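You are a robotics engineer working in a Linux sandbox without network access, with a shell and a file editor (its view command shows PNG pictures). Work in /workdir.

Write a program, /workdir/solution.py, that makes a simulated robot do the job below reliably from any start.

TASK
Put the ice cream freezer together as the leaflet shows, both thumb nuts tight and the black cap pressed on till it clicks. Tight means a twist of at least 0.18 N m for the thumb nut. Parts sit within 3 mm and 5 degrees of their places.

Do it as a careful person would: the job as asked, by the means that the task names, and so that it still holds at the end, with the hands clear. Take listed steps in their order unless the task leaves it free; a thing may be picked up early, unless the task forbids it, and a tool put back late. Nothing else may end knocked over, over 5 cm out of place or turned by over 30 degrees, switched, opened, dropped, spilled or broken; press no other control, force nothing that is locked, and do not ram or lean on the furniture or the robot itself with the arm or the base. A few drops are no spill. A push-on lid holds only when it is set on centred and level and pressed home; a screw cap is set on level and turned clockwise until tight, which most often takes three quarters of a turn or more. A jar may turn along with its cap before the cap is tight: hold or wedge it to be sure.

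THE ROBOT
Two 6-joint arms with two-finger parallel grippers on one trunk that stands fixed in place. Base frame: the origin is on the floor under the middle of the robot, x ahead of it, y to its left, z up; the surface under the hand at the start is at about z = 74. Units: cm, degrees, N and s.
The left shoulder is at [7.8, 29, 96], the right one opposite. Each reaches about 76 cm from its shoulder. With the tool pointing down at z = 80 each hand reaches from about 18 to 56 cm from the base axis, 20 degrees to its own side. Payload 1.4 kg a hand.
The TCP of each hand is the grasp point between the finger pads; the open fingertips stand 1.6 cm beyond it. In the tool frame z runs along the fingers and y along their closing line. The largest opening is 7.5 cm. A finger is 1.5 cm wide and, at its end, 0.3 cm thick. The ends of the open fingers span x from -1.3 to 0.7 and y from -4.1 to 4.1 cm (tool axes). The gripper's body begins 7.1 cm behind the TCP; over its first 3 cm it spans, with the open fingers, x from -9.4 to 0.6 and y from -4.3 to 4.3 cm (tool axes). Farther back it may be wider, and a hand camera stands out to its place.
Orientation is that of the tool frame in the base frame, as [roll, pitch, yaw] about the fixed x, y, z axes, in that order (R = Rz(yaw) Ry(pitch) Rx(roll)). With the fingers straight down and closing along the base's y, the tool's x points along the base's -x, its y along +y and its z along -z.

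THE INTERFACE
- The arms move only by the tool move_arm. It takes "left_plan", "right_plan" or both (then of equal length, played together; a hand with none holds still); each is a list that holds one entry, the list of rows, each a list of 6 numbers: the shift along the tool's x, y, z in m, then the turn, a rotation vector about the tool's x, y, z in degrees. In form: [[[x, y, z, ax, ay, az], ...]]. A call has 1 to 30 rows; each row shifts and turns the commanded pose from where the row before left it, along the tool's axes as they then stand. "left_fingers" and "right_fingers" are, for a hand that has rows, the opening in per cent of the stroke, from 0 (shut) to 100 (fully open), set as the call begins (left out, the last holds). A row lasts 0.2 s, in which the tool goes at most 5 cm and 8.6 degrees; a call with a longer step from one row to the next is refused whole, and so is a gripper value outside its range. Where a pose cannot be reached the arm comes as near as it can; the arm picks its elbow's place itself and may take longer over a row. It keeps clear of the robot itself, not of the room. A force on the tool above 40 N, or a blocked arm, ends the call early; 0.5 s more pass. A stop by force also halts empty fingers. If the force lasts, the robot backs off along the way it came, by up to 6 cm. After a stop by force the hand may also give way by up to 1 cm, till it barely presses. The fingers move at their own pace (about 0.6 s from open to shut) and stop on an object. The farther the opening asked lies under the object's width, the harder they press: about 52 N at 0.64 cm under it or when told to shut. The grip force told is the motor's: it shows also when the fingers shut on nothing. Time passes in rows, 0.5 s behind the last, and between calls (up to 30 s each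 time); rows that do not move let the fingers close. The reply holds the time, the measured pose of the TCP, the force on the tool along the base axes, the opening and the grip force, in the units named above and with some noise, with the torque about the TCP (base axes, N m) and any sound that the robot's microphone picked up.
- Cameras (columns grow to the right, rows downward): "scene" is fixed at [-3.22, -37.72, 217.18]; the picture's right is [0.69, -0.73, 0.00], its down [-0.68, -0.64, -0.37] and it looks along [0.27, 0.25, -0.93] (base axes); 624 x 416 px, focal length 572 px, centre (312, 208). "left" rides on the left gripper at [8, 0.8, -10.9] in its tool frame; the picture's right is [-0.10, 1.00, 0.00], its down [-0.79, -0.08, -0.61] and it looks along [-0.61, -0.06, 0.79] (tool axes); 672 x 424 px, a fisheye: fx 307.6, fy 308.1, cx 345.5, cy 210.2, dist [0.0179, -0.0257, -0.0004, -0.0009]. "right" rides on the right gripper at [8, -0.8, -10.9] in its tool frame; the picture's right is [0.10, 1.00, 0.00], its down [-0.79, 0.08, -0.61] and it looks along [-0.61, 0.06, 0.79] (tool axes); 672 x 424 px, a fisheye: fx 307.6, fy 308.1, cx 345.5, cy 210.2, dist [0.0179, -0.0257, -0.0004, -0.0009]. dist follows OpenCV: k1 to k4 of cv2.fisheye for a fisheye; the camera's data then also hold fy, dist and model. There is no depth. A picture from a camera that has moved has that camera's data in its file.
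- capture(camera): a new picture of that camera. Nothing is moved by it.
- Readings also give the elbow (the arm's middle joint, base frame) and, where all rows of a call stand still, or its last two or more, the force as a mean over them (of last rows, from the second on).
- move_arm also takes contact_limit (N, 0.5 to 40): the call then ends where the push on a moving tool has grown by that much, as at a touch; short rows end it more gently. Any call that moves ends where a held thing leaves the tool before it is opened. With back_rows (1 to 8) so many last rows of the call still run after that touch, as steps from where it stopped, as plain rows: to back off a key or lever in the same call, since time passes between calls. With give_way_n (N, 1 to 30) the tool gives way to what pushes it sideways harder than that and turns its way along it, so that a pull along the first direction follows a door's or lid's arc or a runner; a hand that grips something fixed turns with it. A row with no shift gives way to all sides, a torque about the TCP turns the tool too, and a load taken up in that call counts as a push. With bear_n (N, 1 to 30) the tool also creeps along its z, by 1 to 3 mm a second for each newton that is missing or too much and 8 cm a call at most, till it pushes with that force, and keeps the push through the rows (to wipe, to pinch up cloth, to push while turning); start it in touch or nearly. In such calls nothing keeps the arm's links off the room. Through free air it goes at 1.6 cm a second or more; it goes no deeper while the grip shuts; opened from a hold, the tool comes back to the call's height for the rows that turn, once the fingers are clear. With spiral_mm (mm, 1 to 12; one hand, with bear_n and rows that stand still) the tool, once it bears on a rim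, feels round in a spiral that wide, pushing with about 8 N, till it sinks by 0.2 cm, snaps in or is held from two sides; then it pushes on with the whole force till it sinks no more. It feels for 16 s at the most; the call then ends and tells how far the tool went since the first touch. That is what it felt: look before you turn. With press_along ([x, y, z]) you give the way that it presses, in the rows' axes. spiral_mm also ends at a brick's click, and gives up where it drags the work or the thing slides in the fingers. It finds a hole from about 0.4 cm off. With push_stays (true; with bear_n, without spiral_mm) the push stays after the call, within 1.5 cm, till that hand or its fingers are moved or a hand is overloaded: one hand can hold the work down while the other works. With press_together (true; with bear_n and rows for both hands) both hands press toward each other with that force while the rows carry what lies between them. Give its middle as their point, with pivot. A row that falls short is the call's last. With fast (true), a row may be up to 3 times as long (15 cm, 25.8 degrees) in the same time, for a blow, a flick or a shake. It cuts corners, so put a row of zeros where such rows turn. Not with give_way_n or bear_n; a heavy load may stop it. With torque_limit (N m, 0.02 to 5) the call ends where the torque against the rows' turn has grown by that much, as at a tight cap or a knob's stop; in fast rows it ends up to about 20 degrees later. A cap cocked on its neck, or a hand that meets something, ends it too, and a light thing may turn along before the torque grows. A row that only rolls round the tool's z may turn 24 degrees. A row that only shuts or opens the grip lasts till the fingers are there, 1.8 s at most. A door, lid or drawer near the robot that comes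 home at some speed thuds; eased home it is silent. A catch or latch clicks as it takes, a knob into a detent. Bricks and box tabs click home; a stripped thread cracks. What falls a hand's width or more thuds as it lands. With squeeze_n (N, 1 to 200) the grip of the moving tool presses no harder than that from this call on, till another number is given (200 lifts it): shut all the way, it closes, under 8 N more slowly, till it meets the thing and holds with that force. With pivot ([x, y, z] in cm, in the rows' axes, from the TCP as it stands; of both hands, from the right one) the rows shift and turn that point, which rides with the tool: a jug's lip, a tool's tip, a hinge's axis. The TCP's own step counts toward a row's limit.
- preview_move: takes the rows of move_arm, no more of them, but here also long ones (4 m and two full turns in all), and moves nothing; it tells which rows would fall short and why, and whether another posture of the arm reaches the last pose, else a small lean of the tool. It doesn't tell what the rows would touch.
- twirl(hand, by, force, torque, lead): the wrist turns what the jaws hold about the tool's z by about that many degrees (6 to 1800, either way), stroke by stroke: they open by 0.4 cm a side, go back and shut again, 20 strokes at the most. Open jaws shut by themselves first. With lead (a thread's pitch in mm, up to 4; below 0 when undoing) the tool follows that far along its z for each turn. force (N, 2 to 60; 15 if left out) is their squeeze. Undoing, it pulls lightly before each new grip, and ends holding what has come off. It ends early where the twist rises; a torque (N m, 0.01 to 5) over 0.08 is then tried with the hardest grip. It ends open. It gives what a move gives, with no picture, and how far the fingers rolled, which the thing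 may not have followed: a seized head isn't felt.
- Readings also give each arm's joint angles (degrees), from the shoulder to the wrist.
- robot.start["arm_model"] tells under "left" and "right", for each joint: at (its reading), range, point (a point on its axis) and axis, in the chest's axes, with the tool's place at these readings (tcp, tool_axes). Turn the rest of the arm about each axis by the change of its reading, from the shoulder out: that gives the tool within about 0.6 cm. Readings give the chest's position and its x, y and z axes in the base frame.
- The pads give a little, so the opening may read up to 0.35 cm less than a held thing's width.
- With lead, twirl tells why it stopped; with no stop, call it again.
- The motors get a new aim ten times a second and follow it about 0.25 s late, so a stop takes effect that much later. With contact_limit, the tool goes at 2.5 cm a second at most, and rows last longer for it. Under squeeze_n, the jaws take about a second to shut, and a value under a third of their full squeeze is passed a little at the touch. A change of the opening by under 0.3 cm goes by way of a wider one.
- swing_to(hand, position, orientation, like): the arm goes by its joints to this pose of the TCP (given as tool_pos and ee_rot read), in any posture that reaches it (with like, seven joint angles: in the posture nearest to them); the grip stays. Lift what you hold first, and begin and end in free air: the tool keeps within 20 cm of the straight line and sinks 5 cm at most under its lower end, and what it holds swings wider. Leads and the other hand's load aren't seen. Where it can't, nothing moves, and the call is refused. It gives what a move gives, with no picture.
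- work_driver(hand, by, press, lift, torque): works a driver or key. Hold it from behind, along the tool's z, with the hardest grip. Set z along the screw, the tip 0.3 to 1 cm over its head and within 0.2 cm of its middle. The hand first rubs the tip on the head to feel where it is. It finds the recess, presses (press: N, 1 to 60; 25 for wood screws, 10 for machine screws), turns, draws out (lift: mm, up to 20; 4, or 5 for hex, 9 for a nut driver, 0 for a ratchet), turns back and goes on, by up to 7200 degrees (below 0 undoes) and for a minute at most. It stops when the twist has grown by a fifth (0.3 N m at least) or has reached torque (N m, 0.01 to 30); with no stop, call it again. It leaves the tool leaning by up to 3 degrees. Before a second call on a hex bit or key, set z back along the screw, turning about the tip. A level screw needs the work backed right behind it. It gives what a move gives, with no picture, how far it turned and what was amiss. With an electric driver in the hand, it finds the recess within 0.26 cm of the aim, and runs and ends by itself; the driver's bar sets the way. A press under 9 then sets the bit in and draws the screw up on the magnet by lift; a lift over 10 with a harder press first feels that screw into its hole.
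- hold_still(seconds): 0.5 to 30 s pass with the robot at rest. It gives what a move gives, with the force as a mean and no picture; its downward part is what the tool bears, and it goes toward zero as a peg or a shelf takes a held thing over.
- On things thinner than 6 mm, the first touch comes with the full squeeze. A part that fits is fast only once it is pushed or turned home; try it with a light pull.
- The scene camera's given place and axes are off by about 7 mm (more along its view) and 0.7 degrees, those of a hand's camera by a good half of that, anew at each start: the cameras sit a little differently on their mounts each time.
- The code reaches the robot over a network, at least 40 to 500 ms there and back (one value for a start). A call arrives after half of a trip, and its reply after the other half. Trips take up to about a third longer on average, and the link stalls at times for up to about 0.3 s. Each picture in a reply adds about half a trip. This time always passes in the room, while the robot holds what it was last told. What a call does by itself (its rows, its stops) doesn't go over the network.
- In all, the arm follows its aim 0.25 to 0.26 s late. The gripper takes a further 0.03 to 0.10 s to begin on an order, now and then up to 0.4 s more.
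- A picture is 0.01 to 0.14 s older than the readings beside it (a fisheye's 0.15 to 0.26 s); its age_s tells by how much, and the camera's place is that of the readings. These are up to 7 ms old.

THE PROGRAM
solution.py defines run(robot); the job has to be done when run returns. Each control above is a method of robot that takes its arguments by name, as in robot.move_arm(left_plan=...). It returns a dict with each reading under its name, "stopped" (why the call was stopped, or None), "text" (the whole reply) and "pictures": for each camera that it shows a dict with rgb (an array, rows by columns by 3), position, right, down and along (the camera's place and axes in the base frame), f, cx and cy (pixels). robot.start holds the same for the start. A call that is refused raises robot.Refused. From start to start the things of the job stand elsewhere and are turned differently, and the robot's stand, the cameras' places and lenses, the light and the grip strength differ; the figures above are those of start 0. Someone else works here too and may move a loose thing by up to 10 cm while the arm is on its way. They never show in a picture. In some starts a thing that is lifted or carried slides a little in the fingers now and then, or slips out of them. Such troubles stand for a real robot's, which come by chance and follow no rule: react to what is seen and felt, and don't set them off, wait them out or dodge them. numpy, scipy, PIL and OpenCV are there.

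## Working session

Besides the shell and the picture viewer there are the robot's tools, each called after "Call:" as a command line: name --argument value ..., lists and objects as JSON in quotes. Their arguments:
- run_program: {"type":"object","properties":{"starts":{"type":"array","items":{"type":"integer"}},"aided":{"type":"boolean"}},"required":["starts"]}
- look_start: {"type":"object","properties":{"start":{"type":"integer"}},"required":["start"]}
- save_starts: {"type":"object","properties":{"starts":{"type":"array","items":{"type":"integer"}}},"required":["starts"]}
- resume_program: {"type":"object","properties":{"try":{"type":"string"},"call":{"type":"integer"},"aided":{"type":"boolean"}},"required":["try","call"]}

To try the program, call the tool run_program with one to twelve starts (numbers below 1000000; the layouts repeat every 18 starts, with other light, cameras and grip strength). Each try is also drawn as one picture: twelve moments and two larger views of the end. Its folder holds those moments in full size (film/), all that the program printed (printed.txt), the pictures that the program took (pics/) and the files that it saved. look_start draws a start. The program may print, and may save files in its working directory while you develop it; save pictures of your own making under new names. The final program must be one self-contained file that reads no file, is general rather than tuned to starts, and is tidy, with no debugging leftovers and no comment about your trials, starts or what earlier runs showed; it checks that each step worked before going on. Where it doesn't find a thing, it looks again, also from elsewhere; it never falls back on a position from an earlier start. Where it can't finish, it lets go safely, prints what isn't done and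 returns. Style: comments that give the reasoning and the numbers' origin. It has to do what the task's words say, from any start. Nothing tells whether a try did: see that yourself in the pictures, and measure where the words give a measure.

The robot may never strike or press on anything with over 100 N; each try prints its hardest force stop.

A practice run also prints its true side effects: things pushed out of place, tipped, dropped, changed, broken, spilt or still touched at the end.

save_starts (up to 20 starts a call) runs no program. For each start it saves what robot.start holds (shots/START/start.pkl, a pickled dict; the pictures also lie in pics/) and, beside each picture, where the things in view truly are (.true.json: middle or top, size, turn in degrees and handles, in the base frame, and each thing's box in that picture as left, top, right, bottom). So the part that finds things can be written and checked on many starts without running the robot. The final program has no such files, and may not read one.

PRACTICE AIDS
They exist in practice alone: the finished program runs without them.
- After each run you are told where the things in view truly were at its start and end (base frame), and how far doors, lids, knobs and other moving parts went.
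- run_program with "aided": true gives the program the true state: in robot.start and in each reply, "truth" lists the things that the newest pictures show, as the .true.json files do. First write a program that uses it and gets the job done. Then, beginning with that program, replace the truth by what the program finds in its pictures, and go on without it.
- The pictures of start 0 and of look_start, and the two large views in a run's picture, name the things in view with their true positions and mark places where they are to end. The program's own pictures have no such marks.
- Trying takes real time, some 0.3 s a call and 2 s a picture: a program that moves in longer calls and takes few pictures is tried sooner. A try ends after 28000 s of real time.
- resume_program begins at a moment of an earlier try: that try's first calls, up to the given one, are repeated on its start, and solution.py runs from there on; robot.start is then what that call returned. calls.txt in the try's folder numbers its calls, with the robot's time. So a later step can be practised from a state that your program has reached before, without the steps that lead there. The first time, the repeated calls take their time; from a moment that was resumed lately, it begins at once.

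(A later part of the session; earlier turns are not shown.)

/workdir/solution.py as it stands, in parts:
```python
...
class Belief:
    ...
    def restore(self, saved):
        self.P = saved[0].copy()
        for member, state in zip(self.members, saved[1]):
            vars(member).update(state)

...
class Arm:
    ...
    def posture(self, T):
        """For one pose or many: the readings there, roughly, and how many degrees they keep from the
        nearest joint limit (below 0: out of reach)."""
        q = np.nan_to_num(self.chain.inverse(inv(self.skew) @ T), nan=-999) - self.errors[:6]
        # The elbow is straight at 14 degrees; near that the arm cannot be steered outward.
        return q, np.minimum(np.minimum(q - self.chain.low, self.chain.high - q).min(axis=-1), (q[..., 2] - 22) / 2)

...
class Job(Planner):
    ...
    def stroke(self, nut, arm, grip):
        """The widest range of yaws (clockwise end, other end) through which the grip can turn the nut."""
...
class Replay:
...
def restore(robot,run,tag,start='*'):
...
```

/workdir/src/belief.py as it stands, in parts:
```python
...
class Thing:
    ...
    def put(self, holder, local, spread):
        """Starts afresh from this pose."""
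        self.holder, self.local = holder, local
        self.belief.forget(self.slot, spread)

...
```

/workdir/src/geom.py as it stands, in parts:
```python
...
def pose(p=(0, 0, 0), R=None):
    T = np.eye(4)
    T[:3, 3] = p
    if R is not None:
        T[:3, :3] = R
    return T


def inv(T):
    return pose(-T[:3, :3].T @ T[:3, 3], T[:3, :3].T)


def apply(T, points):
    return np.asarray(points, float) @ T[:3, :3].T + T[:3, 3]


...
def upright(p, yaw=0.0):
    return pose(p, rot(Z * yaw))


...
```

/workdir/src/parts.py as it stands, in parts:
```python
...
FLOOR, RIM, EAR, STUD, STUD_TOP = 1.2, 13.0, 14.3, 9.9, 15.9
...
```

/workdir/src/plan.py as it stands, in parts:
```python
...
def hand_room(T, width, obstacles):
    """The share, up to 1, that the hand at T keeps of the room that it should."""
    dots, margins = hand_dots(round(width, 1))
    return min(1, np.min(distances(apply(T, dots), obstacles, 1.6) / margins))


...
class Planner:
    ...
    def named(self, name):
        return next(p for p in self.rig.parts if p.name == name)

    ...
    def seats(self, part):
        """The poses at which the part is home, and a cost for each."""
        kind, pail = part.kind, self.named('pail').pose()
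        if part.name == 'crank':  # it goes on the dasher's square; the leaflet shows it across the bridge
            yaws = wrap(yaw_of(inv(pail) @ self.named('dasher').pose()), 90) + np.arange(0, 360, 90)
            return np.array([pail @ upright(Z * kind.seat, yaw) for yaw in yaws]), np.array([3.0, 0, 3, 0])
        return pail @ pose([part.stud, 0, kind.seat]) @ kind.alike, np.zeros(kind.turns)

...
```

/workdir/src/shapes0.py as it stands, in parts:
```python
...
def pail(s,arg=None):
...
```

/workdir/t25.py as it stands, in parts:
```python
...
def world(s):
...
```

```bash
cd /workdir && wc runs/022_start0/dbg.txt && grep -v '     try' runs/022_start0/dbg.txt | cut -c1-220 | head -230
```

```text
   953  21660 113932 runs/022_start0/dbg.txt
  survey 0 missing ['nut']
  survey 1 missing []
=== state begun at call 6
PICK canister left cost 0.3 lean 16 [31.57 36.24 84.91]
  see 9 left pail 559:0.86/1.2, canister 282:0.81/1.6, dasher 358:0.91/1.5, lid 95:0.68/0.7, bridge 66:0.93/1.2
  see 11 left pail 607:0.85/0.3, canister 319:0.85/1.0
  see 13 left pail 583:0.85/0.8, canister 345:0.81/1.5
at grip left # 14 true [31.73 36.25 84.87] err [-0.09  0.   -0.04] [-0.06  0.51 -0.  ] F [0.1 0.7 1.9] [-0.05  0.08 -0.06] w 2.49 0.0
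  see 17 left pail 590:0.85/0.9, canister 313:0.79/1.4
lifted left # 17 true [31.25 36.31 86.95]  F [ 0.1 -0.5 -4.4] [ 0.05  0.   -0.05] w 0.39 51.8
   in hand moved [-0.18 -0.1   0.01 -0.57 -0.42 -1.68]
      truth cream canister [32.5, 33.0, 81.7] 136.0 1 [76.0, 87.3]
FIT canister cost 0.2 lean 15
  see 19 left pail 364:0.94/2.1, canister 312:0.92/0.5
   gate pail 13.0 off [-0.22 -0.33  0.36] [ 0.24  0.45 -0.14] F [-2.6 -0.2 -2. ]
  see 20 left pail 364:0.94/0.5, canister 313:0.94/0.3
   gate pail 2.4 off [-0.22 -0.31 10.96] [ 0.27  0.44 -0.04] F [-2.6 -0.2 -2. ]
  see 22 left pail 914:0.81/2.4, canister 269:0.99/0.8
   gate pail 2.4 off [-0.25  0.16 -0.08] [0.23 0.17 0.19] F [ 1.   0.2 -0.4]
  see 24 left pail 923:0.83/0.9, canister 265:1.00/0.7
   gate pail 2.4 off [-0.34  0.19 -0.37] [ 0.43  0.66 -0.04] F [-3.1  0.5 -2.1]
  see 26 left pail 927:0.82/2.1, canister 270:0.97/0.6
   gate pail 2.4 off [-0.15  0.09 -0.31] [0.2  0.39 0.04] F [ 0.8 -0.4 -2.9]
  see 28 left pail 924:0.81/1.3, canister 275:0.98/0.5
   gate pail 2.4 off [ 0.05  0.03 -0.13] [0.11 0.08 0.04] F [-0.1 -0.7 -4.6]
=== state canister_over at call 28
  see 31 left pail 973:0.83/1.2, canister 246:0.99/0.4
   sunk 0 [0.1  0.01 0.31] F [ 0.  -0.2  0.1]
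      truth cream canister [46.1, 11.7, 80.8] 102.0 0 [75.2, 86.4]
  see 35 left pail 814:0.82/3.9, canister 285:0.98/0.9
   released canister [ 0.1  -0.01  0.12] True True
      truth cream canister [46.1, 11.7, 80.8] 102.0 0 [75.2, 86.4]
=== state canister0 at call 35
PICK dasher left cost 1.1 lean 24 [24.56 17.6  86.94]
  see 37 left pail 565:0.84/0.8, dasher 598:0.89/0.8, lid 21:0.98/0.9, bridge 155:0.85/1.0, crank 33:0.88/1.5, cap 20:0.98/2.2
  see 39 left pail 549:0.85/0.6, dasher 643:0.91/1.2
  see 41 left pail 579:0.85/0.5, dasher 825:0.90/0.4
at grip left # 42 true [24.6  17.52 86.95] err [-0.03  0.02  0.02] [-0.02 -0.19  0.03] F [1.2 2.1 2.4] [-0.02  0.04 -0.04] w 2.97 0.0
  see 45 left pail 655:0.84/0.5, dasher 795:0.89/0.3
lifted left # 45 true [24.22 17.76 89.23]  F [-0.6  0.8 -4.1] [-0.05 -0.02 -0.04] w 0.9 52.4
   in hand moved [ 0.02 -0.01 -0.01 -0.02 -0.02  0.1 ]
      truth dasher [24.5, 17.6, 84.2] -89.0 0 [76.3, 92.2]
FIT dasher cost 0.6 lean 24
  see 47 left pail 297:0.97/0.7, canister 164:0.95/1.8, dasher 797:0.86/0.2
   gate canister 11.2 off [-0.47 -0.15  0.45] [-0.12  0.86 -0.13] F [ 0.3 -0.7  1.1]
  see 49 left pail 315:0.97/0.8, canister 178:0.96/0.8, dasher 797:0.88/0.2
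   gate canister 11.2 off [-0.29  0.08 -0.37] [ 0.24  0.85 -0.  ] F [ 5.8 -4.7  1.4]
  see 51 left pail 278:0.97/0.2, canister 171:0.93/0.6, dasher 794:0.89/0.3
   gate canister 11.2 off [0.05 0.07 0.17] [-0.07 -0.43  0.1 ] F [ 6.3 -3.2  1.7]
=== state dasher_over at call 51
  see 60 left pail 847:0.92/2.0, dasher 273:0.86/0.4
   sunk 0 [0.12 0.01 0.15] F [ 2.5 -0.6  2.9]
      truth dasher [46.2, 11.7, 83.5] -19.0 0 [75.6, 91.4]
  see 64 left pail 664:0.92/1.1, dasher 326:0.90/1.0
   released dasher [ 0.13 -0.05  0.05] True True
      truth dasher [46.2, 11.7, 83.5] -19.0 0 [75.6, 91.4]
=== state dasher1 at call 64
PICK lid left cost 1.2 lean 32 [61.16 39.84 76.83]
  see 66 left pail 167:0.94/2.1, lid 164:0.83/2.2
  see 68 left lid 269:0.91/1.2
  see 70 left lid 295:0.96/1.1
at grip left # 71 true [61.18 39.82 76.84] err [-0.05  0.07  0.01] [ 0.09  0.05 -0.01] F [-7.4 -0.5  0. ] [-0.02 -0.01 -0.03] w 5.22 0.1
  see 74 left lid 284:0.95/0.7
lifted left # 74 true [61.22 39.67 78.55]  F [ 1.   0.1 -4.1] [-0.02 -0.05 -0.02] w 3.0 53.0
   in hand moved [ 0.07  0.03  0.02  0.02 -0.18  0.33]
      truth canister lid [61.5, 40.2, 76.8] -155.0 1 [75.6, 78.1]
FIT lid cost 0.6 lean 32
  see 76 left pail 235:0.98/1.8, dasher 234:0.88/1.0, lid 284:0.93/0.4
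   gate dasher 15.8 off [ 0.23 -0.38  0.89] [-0.17 -0.08  0.04] F [-0.1  0.   2.3]
  see 78 left pail 280:0.96/1.8, dasher 189:0.87/0.4, lid 284:0.95/0.3
   gate dasher 15.8 off [-0.07 -0.03 -0.19] [0.11 0.4  0.17] F [ 4.7 -2.5  1.5]
  see 79 left pail 281:0.96/1.3, canister 225:0.99/1.2, lid 284:0.94/0.2
   gate canister 11.2 off [-0.04 -0.02  4.78] [0.11 0.38 0.2 ] F [ 4.7 -2.5  1.5]
  see 81 left pail 764:0.87/1.0, canister 170:0.94/0.3, lid 272:0.93/0.4
   gate canister 11.2 off [ 0.01 -0.02  0.05] [0.03 0.35 0.21] F [ 0.1 -0.5  1.5]
=== state lid_over at call 81
  see 83 left pail 801:0.85/1.9, lid 252:0.78/0.4
   sunk 0 [0.05 0.04 0.06] F [ 2.9 -1.   4.8]
      truth canister lid [46.3, 11.6, 87.0] 174.0 0 [85.8, 88.2]
  see 87 left pail 629:0.89/0.6J, lid 260:0.77/1.9
   released lid [0.1  0.07 1.66] True True
      truth canister lid [46.3, 11.6, 87.0] 174.0 0 [85.8, 88.1]
=== state lid2 at call 87
PICK bridge left cost 8.8 lean 48 [ 48.35 -16.68  76.97]
   route short by -0.595632566060396
  see 89 left bridge 109:0.99/0.5, nut 49:0.88/1.5, crank 120:0.95/1.0
   route short by -0.6042151984436046
  see 91 left bridge 246:0.83/2.2
  see 93 left bridge 226:0.85/1.0
at grip left # 96 true [ 48.29 -16.71  76.78] err [-0.07 -0.05 -0.17] [-0.16  0.03 -0.01] F [ 6.6 -4.  -1.8] [ 0.    0.04 -0.09] w 5.01 0.0
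  see 99 left bridge 198:0.85/0.5
lifted left # 99 true [ 47.9  -16.07  77.6 ]  F [ 6.8 -5.  -3.9] [ 0.   -0.06 -0.04] w 3.0 52.5
   in hand moved [-0.05 -0.03  0.02  0.08  0.25  0.2 ]
      truth bridge [47.8, -21.0, 76.2] -92.0 2 [75.4, 77.1]
FIT bridge cost 6.5 lean 48
   # 100 move_arm stopped in row 7 (left hand): the held thing left the tool; the commanded pose is now the measured one {'stopped in row 7 (left hand)': 'the held thing left the tool; the commanded pose is now the measu
the bridge left the fingers
  survey 0 missing []
PICK bridge left cost 5.4 lean 42 [ 47.12 -17.42  76.51]
  see 106 left bridge 179:0.99/0.8, nut 51:0.89/1.7, crank 123:0.95/0.7
  see 108 left bridge 314:0.88/2.6
  see 110 left bridge 331:0.84/2.4
at grip left # 113 true [ 47.28 -17.45  76.35] err [ 0.09 -0.01 -0.15] [-0.13 -0.12 -0.05] F [ 3.9 -4.2 -1.5] [-0.03  0.02  0.01] w 5.04 0.2
  see 116 left bridge 278:0.86/1.4
lifted left # 116 true [ 46.64 -16.6   77.18]  F [ 0.5 -0.9 -3.6] [-0.04  0.01 -0.04] w 3.0 51.8
   in hand moved [ 0.08  0.03  0.07  1.01 -0.15  0.14]
      truth bridge [46.6, -19.5, 76.4] -92.0 3 [75.5, 77.3]
FIT bridge cost 3.7 lean 41
  see 118 left pail 653:0.84/2.2, bridge 273:0.87/2.5J
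   gate dasher 15.8 off [-0.32  0.06 -0.07] [ 5.95  0.71 -0.74] F [-0.9 -0.3  1.8]
  see 120 left pail 621:0.88/1.2, bridge 273:0.85/0.5
   gate dasher 15.8 off [-0.22  0.28 -0.26] [0.79 0.64 0.23] F [ 3.7 -2.7 -0.4]
  see 122 left pail 595:0.85/1.0, bridge 273:0.87/0.4
   gate dasher 15.8 off [-0.09  0.05 -0.11] [ 0.11  0.3  -0.08] F [ 4.  -2.8 -0.3]
  see 123 left pail 592:0.85/0.3, bridge 273:0.87/0.2
   gate pail 15.9 off [-0.18  0.15  1.37] [ 0.12  0.28 -0.08] F [ 4.  -2.8 -0.3]
  see 125 left pail 720:0.81/1.1, bridge 270:0.87/0.1
   gate pail 15.9 off [-0.08  0.09 -0.18] [0.07 0.13 0.02] F [0.3 0.  0.4]
  see 127 left pail 714:0.85/1.8, bridge 270:0.86/0.1
   gate pail 15.9 off [-0.09  0.08 -0.23] [0.04 0.24 0.1 ] F [-3.   3.2 -1. ]
  see 129 left pail 713:0.80/0.8, bridge 270:0.86/0.1
   gate pail 15.9 off [-0.12  0.07 -0.2 ] [0.16 0.32 0.07] F [-2.4  1.  -2.3]
  see 131 left pail 698:0.86/0.9, bridge 271:0.86/0.1
   gate pail 15.9 off [-0.05 -0.02  0.02] [-0.04 -0.    0.01] F [ 2.   0.3 -4.1]
=== state bridge_over at call 131
  see 134 left pail 746:0.78/2.7, bridge 260:0.88/0.5
   sunk 0 [0.26 0.94 0.91] F [-1.4  0.2  9.4]
      truth bridge [46.3, 11.5, 89.7] -19.0 1 [89.1, 90.3]
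  see 137 left pail 740:0.82/0.5J, bridge 264:0.85/0.7
   sunk 1 [0.22 0.95 1.17] F [-3.8  0.9  6.8]
      truth bridge [46.4, 11.6, 89.7] -19.0 1 [89.1, 90.3]
  see 140 left pail 744:0.83/1.7, bridge 261:0.82/0.8
   sunk 2 [0.24 0.94 0.97] F [-3.3 -0.6  8.8]
      truth bridge [46.4, 11.6, 89.7] -19.0 1 [89.1, 90.3]
  see 143 left pail 767:0.85/1.6, bridge 241:0.83/0.6
   sunk 3 [0.22 0.01 0.29] F [ 3.2 -1.2  3.9]
      truth bridge [46.4, 11.5, 88.8] -19.0 0 [88.3, 89.2]
  see 147 left pail 558:0.81/1.6, bridge 310:0.78/1.2
   released bridge [0.19 0.03 0.75] True True
      truth bridge [46.4, 11.6, 88.8] -19.0 0 [88.3, 89.2]
=== state bridge3 at call 147
PICK nut right cost 2.2 lean 28 [ 34.88 -19.56  76.16]
  see 150 right pail 342:0.89/1.4, nut 49:0.98/0.9, nut 32:0.96/0.9, crank 136:0.93/0.7
  see 152 right pail 208:0.97/1.1, nut 82:0.95/3.9
  see 154 right pail 215:0.98/1.9, nut 91:1.00/1.2
at grip right # 156 true [ 34.94 -19.5   76.16] err [ 0.   -0.01  0.01] [-0.13  0.16  0.1 ] F [ 0.2  0.2 -1.9] [0.04 0.03 0.  ] w 4.71 0.1
  see 159 right pail 247:0.97/1.0, nut 70:0.96/1.5
lifted right # 159 true [ 34.68 -19.59  78.67]  F [-0.8  0.1 -3.7] [ 0.09 -0.04 -0.03] w 2.67 52.1
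   in hand moved [ 0.04  0.01  0.11 -0.49 -0.3   2.47]
      truth thumb nut [55.3, -10.7, 74.7] -108.0 0 [74.0, 75.5]
      truth thumb nut [35.2, -19.2, 77.3] 12.0 0 [76.6, 78.1]
FIT nut cost 1.8 lean 28
  see 162 right pail 352:0.91/0.8, nut 70:0.98/0.8
   gate pail 15.9 off [-0.07 -0.06  0.95] [ 0.17 -0.05  0.45] F [0.2 0.  1.3]
  see 164 right pail 346:0.92/0.4, nut 70:0.97/0.4
   gate pail 15.9 off [-0.17 -0.02 -0.15] [-0.42  0.09  0.38] F [1.9 1.7 1.9]
  see 166 right pail 350:0.89/2.8, nut 70:0.97/0.3
   gate pail 15.9 off [-0.14  0.03 -0.1 ] [-0.21  0.24  0.31] F [ 2.8  4.9 -0.1]
  see 168 right pail 360:0.93/1.4, nut 70:0.97/0.3
   gate pail 15.9 off [ 0.01 -0.01 -0.15] [-0.16  0.11  0.06] F [ 1.4  2.5 -0.8]
=== state nut_over at call 168
  see 170 right pail 354:0.91/1.2, nut 70:0.97/0.4
   sunk 0 [0.02 0.66 0.04] F [4.8 6.1 2.3]
      truth thumb nut [55.3, -10.7, 74.7] -108.0 0 [74.0, 75.5]
      truth thumb nut [36.9, 14.9, 90.4] 73.0 0 [89.7, 91.2]
   strokes (np.float64(20.0), np.float64(110.0)) 90.30283991087045 then 48 (np.float64(350.0), np.float64(490.0))
  see 175 right pail 217:0.95/4.2, nut 96:0.94/1.5
   stroke 0 90>381 [0.02 0.61 0.29] torque -0.11 [np.float64(0.1486250746767827)] False
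      truth thumb nut [55.3, -10.7, 74.7] -108.0 0 [74.0, 75.5]
      truth thumb nut [36.9, 14.9, 90.4] 3.0 0 [89.7, 91.2]
  see 181 right pail 230:0.78/2.6J, nut 88:0.89/2.5
   stroke 1 490>351 [0.03 0.62 0.45] torque -0.08 [np.float64(0.10911778661295846)] False
      truth thumb nut [55.3, -10.7, 74.7] -108.0 0 [74.0, 75.5]
      truth thumb nut [36.9, 14.9, 90.4] -125.0 0 [89.6, 91.1]
a pose lies beyond the right arm
PICK nut left cost 1.0 lean 4 [37.21 14.78 91.92]
   # 183 move_arm stopped in row 10 (right hand): the held thing left the tool; the commanded pose is now the measured one {'stopped in row 10 (right hand)': 'the held thing left the tool; the commanded pose is now the m
the right arm was stopped: stopped in row 10 (right hand): the held thing left the tool; the commanded pose is now the measured one
PICK nut left cost 1.0 lean 4 [37.21 14.78 91.92]
  see 187 left pail!! 539:0.09/0.6, crank 81:0.95/0.5, cap 24:0.97/2.0
the pail is not where it was
  survey 0 missing []
PICK nut left cost 1.6 lean 16 [50.2  12.56 91.89]
  see 192 left pail 646:0.80/1.3, crank 83:0.95/1.1
  see 194 left pail 647:0.70/4.3, nut!! 91:0.40/2.7J
the nut is not where it was
  survey 0 missing ['nut']
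  survey 1 missing ['nut']
  survey 2 missing ['nut']
  survey 3 missing ['nut']
  survey 4 missing ['nut']
  survey 5 missing ['nut']
  survey 6 missing ['nut']
  survey 7 missing ['nut']
  survey 8 missing ['nut']
  survey 9 missing ['nut']
  survey 10 missing ['nut']
the nut is not to be seen
  survey 0 missing ['nut']
  survey 1 missing ['nut']
  survey 2 missing ['nut']
  survey 3 missing ['nut']
  survey 4 missing ['nut']
  survey 5 missing ['nut']
  survey 6 missing ['nut']
  survey 7 missing ['nut']
  survey 8 missing ['nut']
  survey 9 missing ['nut']
  survey 10 missing ['nut']
the nut is not to be seen
  survey 0 missing ['nut']
  survey 1 missing ['nut']
  survey 2 missing ['nut']
  survey 3 missing ['nut']
  survey 4 missing ['nut']
  survey 5 missing ['nut']
  survey 6 missing ['nut']
  survey 7 missing ['nut']
  survey 8 missing ['nut']
  survey 9 missing ['nut']
  survey 10 missing ['nut']
the nut is not to be seen
  survey 0 missing ['nut']
  survey 1 missing ['nut']
  survey 2 missing ['nut']
  survey 3 missing ['nut']
  survey 4 missing ['nut']
  survey 5 missing ['nut']
  survey 6 missing ['nut']
  survey 7 missing ['nut']
```

View /workdir/runs/022_start0/film.png

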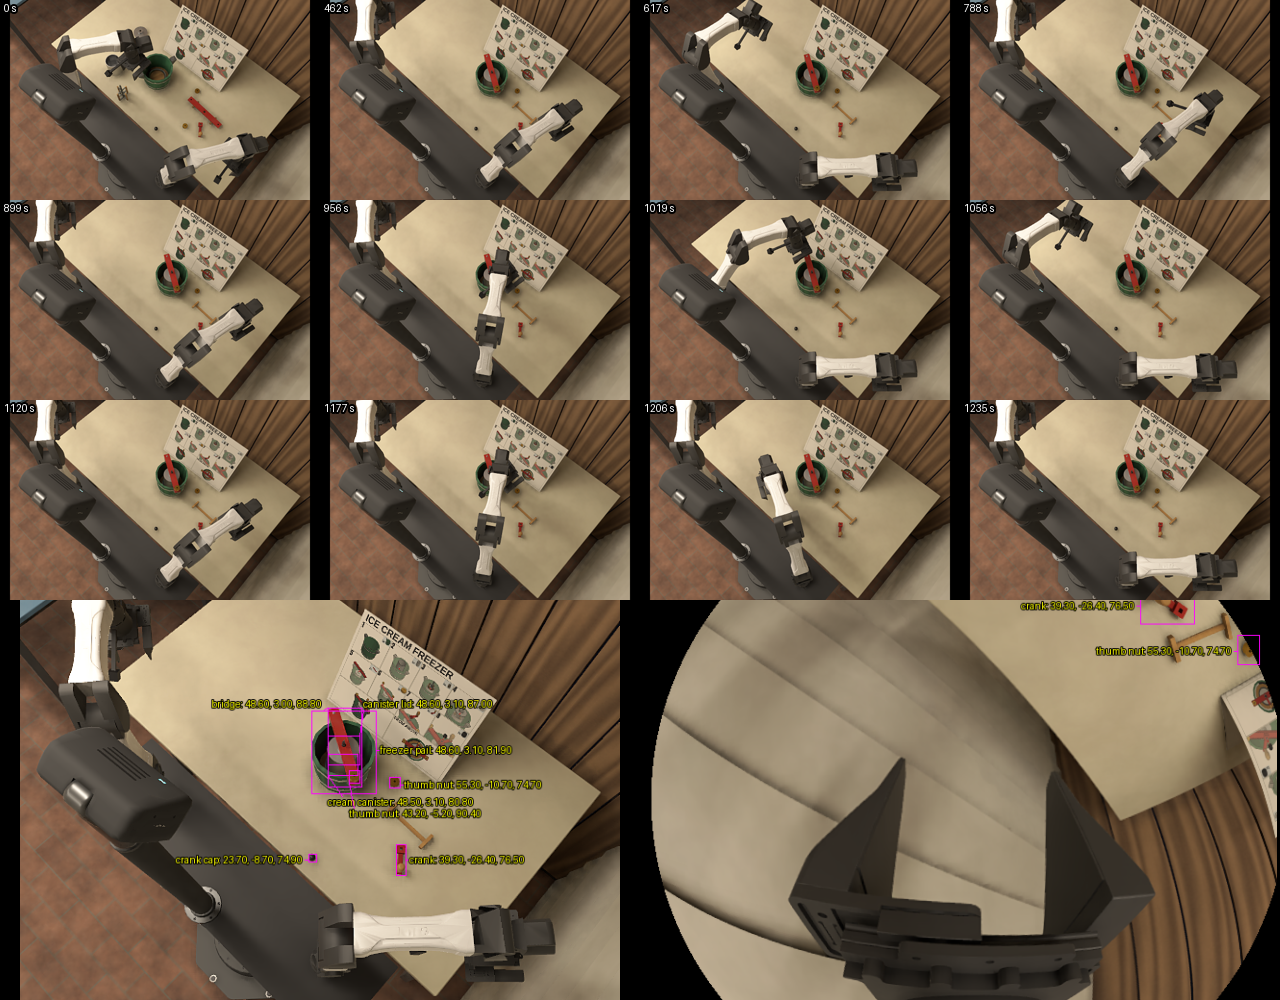

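```bash
cd /workdir && sed -n 60,156p src/geom.py; cp solution.py old/sol_022.py; cat > rp.py <<'E'
"""replay: python3 rp.py FILE RUN START  (runs main on the log, dropping to a hook at the end)"""
import sys,os,importlib.util,traceback
def load(f):
    spec=importlib.util.spec_from_file_location('S',f);S=importlib.util.module_from_spec(spec);sys.modules['S']=S;spec.loader.exec_module(S);return S
E
cat > t27.py <<'E'
from rp import *
import numpy as np
S=load('/workdir/old/sol_022.py');os.makedirs('/workdir/v/rp',exist_ok=True);os.chdir('/workdir/v/rp')
R=S.Replay(22);R.n=168;R.start=R.log[168-1][2] if R.log[168][0]=='capture' else R.log[168][2]
job=S.restore(R,22,'nut_over')
nut=job.steps[4];arm=nut.holder
home=S.inv(job.pail.pose())@nut.pose()
import pickle
for arm in job.rig.arms:
  for nut.stud in (9.9,-9.9):
    print(arm.side,nut.stud,[(g.lean,*map(int,job.stroke(nut,arm,g))) for g in nut.kind.grips if g.final and g.lean%8==0 and g.lean>-20])
arm=job.rig.right;nut.stud=-9.9
g=[g for g in nut.kind.grips if g.lean==48][0]
for yaw in range(340,510,10):
    T=job.pail.pose()@S.upright([nut.stud,0,15.7],yaw)@g.tool
    print(yaw,*arm.posture(T))
E
python3 t27.py
```

```text
    return np.degrees(np.arccos(np.clip(T[2, 2], -1, 1)))


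def wrap(angle, period=360.0):
    return (angle + period / 2) % period - period / 2


def heading(yaw):
    return np.array([np.cos(np.radians(yaw)), np.sin(np.radians(yaw)), 0.0])


def between(A, B, t):
    """The pose a share t of the way from A to B."""
    return pose(A[:3, 3] + t * (B[:3, 3] - A[:3, 3]), A[:3, :3] @ rot(t * rotvec(inv(A) @ B)))


def gap(A, B):
    """Distance (cm) and angle (degrees) between two poses."""
    return np.linalg.norm(A[:3, 3] - B[:3, 3]), np.linalg.norm(rotvec(inv(A) @ B))


def hand_down(yaw=0.0, lean=0.0, roll=0.0):
    """Tool axes with the fingers down and the camera behind them as seen along yaw; then the
    fingers lean forward by lean, and the hand rolls about them by roll."""
    return rot(Z * yaw) @ np.diag([-1.0, 1, -1]) @ rot(-Y * lean) @ rot(Z * roll)


class Chain:
    """Kinematics of one arm, from the robot's own arm model. Joint angles are in degrees."""

    def __init__(self, model, chest):
        used = [0, 1, 3, 4, 5, 6]  # the third entry of the model is no joint on this arm
        self.used = used
        self.points = np.array(model['point'])[used] + chest
        self.axes = unit(np.array(model['axis'])[used])
        self.at = np.array(model['at'])[used]
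        self.tool = pose(np.array(model['tcp']) + chest, Rotation.from_matrix(np.array(model['tool_axes']).T).as_matrix())
        self.low, self.high = np.array(model['range'])[used].T
        # Restate the model in the posture with the upper arm upright and the fingers down.
        rest = np.array([0.0, 0, 90, 90, 90, 0])
        self.tool, self.points, self.axes = self.links(rest)
        self.axes, self.at = np.round(self.axes), rest
        self.tool[:3, :3] = np.round(self.tool[:3, :3])
        self.base = self.points[0]
        self.points[:, 1] = self.tool[1, 3] = self.base[1]
        self.wrist = apply(inv(self.tool), [self.points[5, 0], self.base[1], self.points[4, 2]])

    def links(self, q):
        """Tool pose, and a point and the direction of each joint's axis."""
        M, points, axes = np.eye(4), [], []
        for p, a, angle in zip(self.points, self.axes, q - self.at):
            points.append(apply(M, p))
            axes.append(M[:3, :3] @ a)
            M = M @ turned(np.eye(4), a * angle, p)
        return M @ self.tool, np.array(points), np.array(axes)

    def forward(self, q):
        return self.links(q)[0]

    def inverse(self, T):
        """Joint angles (elbow up) for one tool pose or many; not a number beyond the arm's length."""
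        x, y, z = np.moveaxis(T[..., :3, :3] @ self.wrist + T[..., :3, 3] - self.base, -1, 0)
        swing = np.arctan2(y, x)
        R, c, s = T[..., :3, :3] @ self.tool[:3, :3].T, np.cos(swing)[..., None], np.sin(swing)[..., None]
        ahead, across = c * R[..., 0, :] + s * R[..., 1, :], c * R[..., 1, :] - s * R[..., 0, :]
        pitch, side = np.arctan2(ahead[..., 2], R[..., 2, 2]), -np.arcsin(np.clip(across[..., 2], -1, 1))
        roll = np.arctan2(across[..., 0], across[..., 1])
        shoulder, elbow, knuckle, cross = (self.points[[1, 2, 3, 4]] - self.base)[:, [0, 2]]
        drop = knuckle[1] - cross[1]
        out, up = np.hypot(x, y) + drop * np.sin(pitch) - shoulder[0], z + drop * np.cos(pitch) - shoulder[1]
        upper, fore, d = np.linalg.norm(elbow - shoulder), np.linalg.norm(knuckle - elbow), np.hypot(out, up)
        d = np.where((abs(upper - fore) < d) & (d < upper + fore), d, np.nan)
        lift = np.arctan2(out, up) - np.arccos((upper**2 + d**2 - fore**2) / (2 * upper * d))
        bend = np.arccos((d**2 - upper**2 - fore**2) / (2 * upper * fore)) - np.arctan2(*(knuckle - elbow))
        turns = [swing * self.axes[0, 2], lift, bend, pitch - lift - bend, side * self.axes[4, 0], roll * self.axes[5, 2]]
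        return self.at + np.degrees(np.stack(turns, axis=-1))


def adjoint(T):
    """Restates a small motion (shift in cm, turn in rad) from the axes of T in those that T is given in."""
    A = np.zeros((6, 6))
    A[:3, :3] = A[3:, 3:] = T[:3, :3]
    A[:3, 3:] = np.cross(T[:3, 3], T[:3, :3].T).T
    return A


def nudge(motion):
    return pose(motion[:3], rot(np.degrees(motion[3:])))


def motion_of(T):
    return np.r_[T[:3, 3], np.radians(rotvec(T))]


def doubt(shift, turn):
    """Standard deviations of a pose, from cm and degrees (each one number or three)."""
    return np.r_[np.ones(3) * shift, np.radians(np.ones(3) * turn)]
left 9.9 [(-16, 0, 0), (-8, 0, 0), (0, 0, 0), (8, 0, 0), (16, 0, 0), (24, 330, 350), (32, 300, 390), (40, 280, 400), (48, 280, 400), (56, 30, 50)]
left -9.9 [(-16, 40, 100), (-8, 250, 430), (0, 245, 425), (8, 250, 430), (16, 245, 425), (24, 250, 430), (32, 245, 425), (40, 250, 430), (48, 250, 420), (56, 290, 420)]
right 9.9 [(-16, 0, 0), (-8, 0, 0), (0, 0, 0), (8, 0, 0), (16, 0, 0), (24, 0, 0), (32, 0, 0), (40, 30, 60), (48, 0, 80), (56, 30, 90)]
right -9.9 [(-16, 180, 180), (-8, 0, 0), (0, 0, 0), (8, 0, 0), (16, 0, 0), (24, 30, 90), (32, 10, 110), (40, 0, 120), (48, 350, 490), (56, 350, 470)]
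340 [   66.12  -999.21  -999.02 -1001.32   134.44    90.12] -1001.0150269566657
350 [ 65.98  62.03  29.47  76.34 133.65  75.35] 3.734659022826161
360 [ 65.48  48.4   55.68  53.44 130.91  61.  ] 16.83822711765068
370 [ 64.6   40.89  69.82  37.92 126.35  47.82] 23.91047327446195
380 [ 63.33  35.71  79.57  26.28 120.26  36.09] 28.787002654931797
390 [ 61.7   32.05  86.45  17.81 112.95  25.7 ] 32.226445367038195
400 [ 59.76  29.58  91.1   12.04 104.75  16.35] 34.54852433725074
410 [57.58 28.14 93.82  8.65 95.96  7.69] 35.90919703312713
420 [55.28 27.67 94.76  7.44 86.87 -0.63] 36.380898625428976
430 [52.98 28.14 93.97  8.35 77.76 -8.94] 35.9852912577512
440 [ 50.8   29.57  91.41  11.45  68.93 -17.58] 34.70279135113867
450 [ 48.85  32.01  86.93  16.95  60.65 -26.93] 32.46300985921023
460 [ 47.22  35.62  80.22  25.2   53.24 -37.34] 29.111875593868817
470 [ 45.94  40.73  70.67  36.69  47.01 -49.16] 24.332866812909387
480 [ 45.05  48.11  56.78  52.16  42.32 -62.54] 17.38986058274527
490 [ 44.54  61.13  31.82  74.65  39.46 -77.23] 4.9117656153152645
500 [   44.4   -999.21  -999.02 -1001.32    38.61   -92.45] -1001.0150269566657
```

```bash
cd /workdir && cat t25.py | head -40
```

```text
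# planner over all layouts (true poses), with parts put home one after the other
from dev import *
exec(src('geom','vis','belief','parts','search','arm','kinds','find','plan','devbase'))
def world(s):
    st=pickle.load(open(f'shots/{s}/start.pkl','rb'))
    class R: start=st;n=0
    rig=Rig(R);th=all_truth(s)
    for n in ['pail','canister','dasher','lid','bridge','nut','crank','cap']:
        for T in true_poses(th,n):
            p=Part(rig.belief,n);p.put(None,T,np.zeros(6));p.seen=True;rig.parts.append(p)
    pl=Planner(rig);p=Part(rig.belief,'rest');p.put(None,shifted(pl.named('bridge').pose(),-Z*1.2),np.zeros(6));p.seen=True;rig.parts.append(p)
    nuts=[p for p in rig.parts if p.name=='nut'];nuts[0].stud=STUD;nuts[1].stud=-STUD
    return rig,pl
def lean(T): return 180-tilt_of(T)
def solve(rig,pl,p):
    out=''
    for k in range(5):
        t=time.time()
        try: h,direct=pl.plan(p)
        except Trouble as e: return out+' FAIL'
        out+=f' {h.arm.side[0]}{h.cost:.0f}/{lean(h.tool):.0f}'
        if direct: return out
        g=h.grip.moved(inv(p.pose())@h.tool)
        put=pl.relay(p,[Hold(0,h.arm,g,None)],pl.finishes(p));T=put.tool@inv(g.tool)
        rest=min((r@S for r in p.kind.rests[p.name=='bridge':] for S in p.kind.alike),key=lambda R:np.linalg.norm(R[2,:3]-T[2,:3]))
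        m=apply(T,p.mesh.middle);p.put(None,upright([*m[:2],0],yaw_of(T@inv(rest)))@rest,np.zeros(6))
        out+=f'>({m[0]:.0f},{m[1]:.0f},t{tilt_of(T):.0f},l{lean(put.tool):.0f})'
    return out+' LOOP'
if __name__=='__main__':
  for s in map(int,sys.argv[1:]):
    rig,pl=world(s);out=[];t0=time.time()
    for p in rig.parts[1:-1]:
        t=time.time();out.append(p.name+solve(rig,pl,p)+f' [{time.time()-t:.0f}s]')
        p.put(pl.named('pail'),inv(pl.named('pail').pose())@pl.seats(p)[0][1],np.zeros(6))
    print(s,' | '.join(out),flush=True)
```

```bash
cd /workdir && cat > t28.py <<'E'
from t25 import *
def sweep(pl,nut,arm,grip,least):
    pail=pl.named('pail')
    yaws, obstacles = np.arange(0, 720, 10), pl.obstacles(nut, pl.named('bridge'))
    tools = np.array([pail.pose() @ upright([nut.stud, 0, nut.kind.seat], yaw) @ grip.tool for yaw in yaws[:36]])
    q, slack = arm.posture(tools)
    free = [s > least and abs(angle - 90) < 50 and hand_room(T, grip.width + 1, obstacles) > 0.7 for T, s, angle in zip(tools, slack, q[:, 4])] * 2
    runs = [(yaws[i], yaws[i] + 10 * (free[i:] + [False]).index(False) - 10) for i in range(36) if free[i]]
    low, high = max(runs, key=lambda r: r[1] - r[0], default=(0, 0))
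    return high-low
for s in [i for i in range(18) if i!=15]:
    rig,pl=world(s);pail=pl.named('pail')
    for p in rig.parts[1:5]: p.put(pail,inv(pail.pose())@pl.seats(p)[0][1],np.zeros(6))
    nut=pl.named('nut')
    for nut.stud in (STUD,-STUD):
        print(s,apply(pail.pose(),[nut.stud,0,0])[:2].round(),*[f'{a.side[0]}: '+' '.join(f'{sweep(pl,nut,a,g,12):3d}' for g in nut.kind.grips if g.final and g.lean%8==0 and -10<g.lean) for a in rig.arms])
E
python3 t28.py
```

```text
0 [56.  8.] l:   0   0   0   0   0  80 100 120  10 r:   0   0   0   0   0   0   0  50  50
0 [37. 15.] l:  80 220 210 200 190 180 170 160  90 r:   0   0   0   0   0  80 100 120 100
1 [47.  6.] l:   0   0   0 130 140 150 150 150  80 r:   0   0   0   0   0  80 100 120 100
1 [51. 25.] l:  10  10 140 160 160 160 160 150  90 r:   0   0   0   0   0   0   0   0   0
2 [54. 20.] l:   0   0   0 110 130 150 150 150  40 r:   0   0   0   0   0   0   0   0   0
2 [36. 11.] l:  70 210 210 200 190 180 170 160  90 r:   0   0   0   0 100 120 140 140 100
3 [43. -9.] l:   0   0   0   0  20  90 110 120  50 r:  30  50 200 180 180 160 160 160 100
3 [45. 11.] l:  30  40 210 180 170 170 160 160  90 r:   0   0   0   0   0  50  90 110  50
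4 [44.  3.] l:   0   0   0 150 150 150 150 150  60 r:   0   0   0   0 120 130 140 140 100
4 [46. 22.] l:  30  90 200 200 180 180 160 160 100 r:   0   0   0   0   0   0   0   0  10
5 [27. 25.] l: 240 220 220  80  60  40  40  30   0 r:   0   0   0   0   0   0  40  60  60
5 [46. 29.] l:  40 220 210 200 180 180 170 160  10 r:   0   0   0   0   0   0   0   0   0
6 [41.  8.] l:  30  70 200 200 180 170 160 160  60 r:   0   0   0   0  80 110 120 130 100
6 [40. 28.] l:  90 220 210 200 190 180 170 160  90 r:   0   0   0   0   0   0   0   0  10
7 [54.  3.] l:   0   0   0   0   0  70 100 110  40 r:   0   0   0   0   0   0  70  90  40
7 [34.  2.] l:  40 210 210 200 190 180 170 160  90 r:  30  50 200 180 180 160 160 160 100
8 [47. 26.] l:  40  90 210 200 190 170 170 160  90 r:   0   0   0   0   0   0   0   0   0
8 [61. 12.] l:   0   0   0   0   0  10  80 100  30 r:   0   0   0   0   0   0   0   0   0
9 [29. 22.] l: 230 230 210 190  90  60  50  50  10 r:   0   0   0   0   0  40  60  70  70
9 [49. 22.] l:  20  30 210 170 170 170 160 150  10 r:   0   0   0   0   0   0   0   0  10
10 [34. 14.] l: 230 220 210 200 190 180 170 150  90 r:   0   0   0   0  60 100 120 120 100
10 [54. 16.] l:   0   0   0  30 130 130 150 150  20 r:   0   0   0   0   0   0   0   0  20
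11 [46. 31.] l:  40 220 200 200 180 180 160 160  80 r:   0   0   0   0   0   0   0   0   0
11 [42. 12.] l:  40 220 200 200 180 180 160 160  80 r:   0   0   0   0   0  70 100 110 100
12 [47. 18.] l:  30  40 210 190 170 170 160 150  90 r:   0   0   0   0   0   0   0  50  40
12 [48. -2.] l:   0   0   0   0  70 110 130 130  60 r:   0   0   0  20 120 130 140 140 100
13 [59. 16.] l:   0   0   0   0   0  80 110 120  90 r:   0   0   0   0   0   0   0   0   0
13 [53. -3.] l:   0   0   0   0   0  10  70  90  80 r:   0   0   0   0   0  80 100 120 100
14 [53. 10.] l:   0   0   0   0  90 120 130 140  70 r:   0   0   0   0   0   0   0  60  80
14 [54. 30.] l:   0   0   0 130 150 150 150 150  90 r:   0   0   0   0   0   0   0   0   0
16 [37.  8.] l:  60 220 210 200 190 180 170 160  60 r:   0   0   0 100 130 150 150 150  90
16 [39. 28.] l: 220 220 200 200 190 180 160 160  80 r:   0   0   0   0   0   0   0   0   0
17 [46. -8.] l:   0   0   0   0   0  70 100 110  50 r:   0   0 110 150 150 150 150 150  90
17 [47. 12.] l:  20  20 190 170 160 160 160 150 100 r:   0   0   0   0   0   0  60  90  50
```

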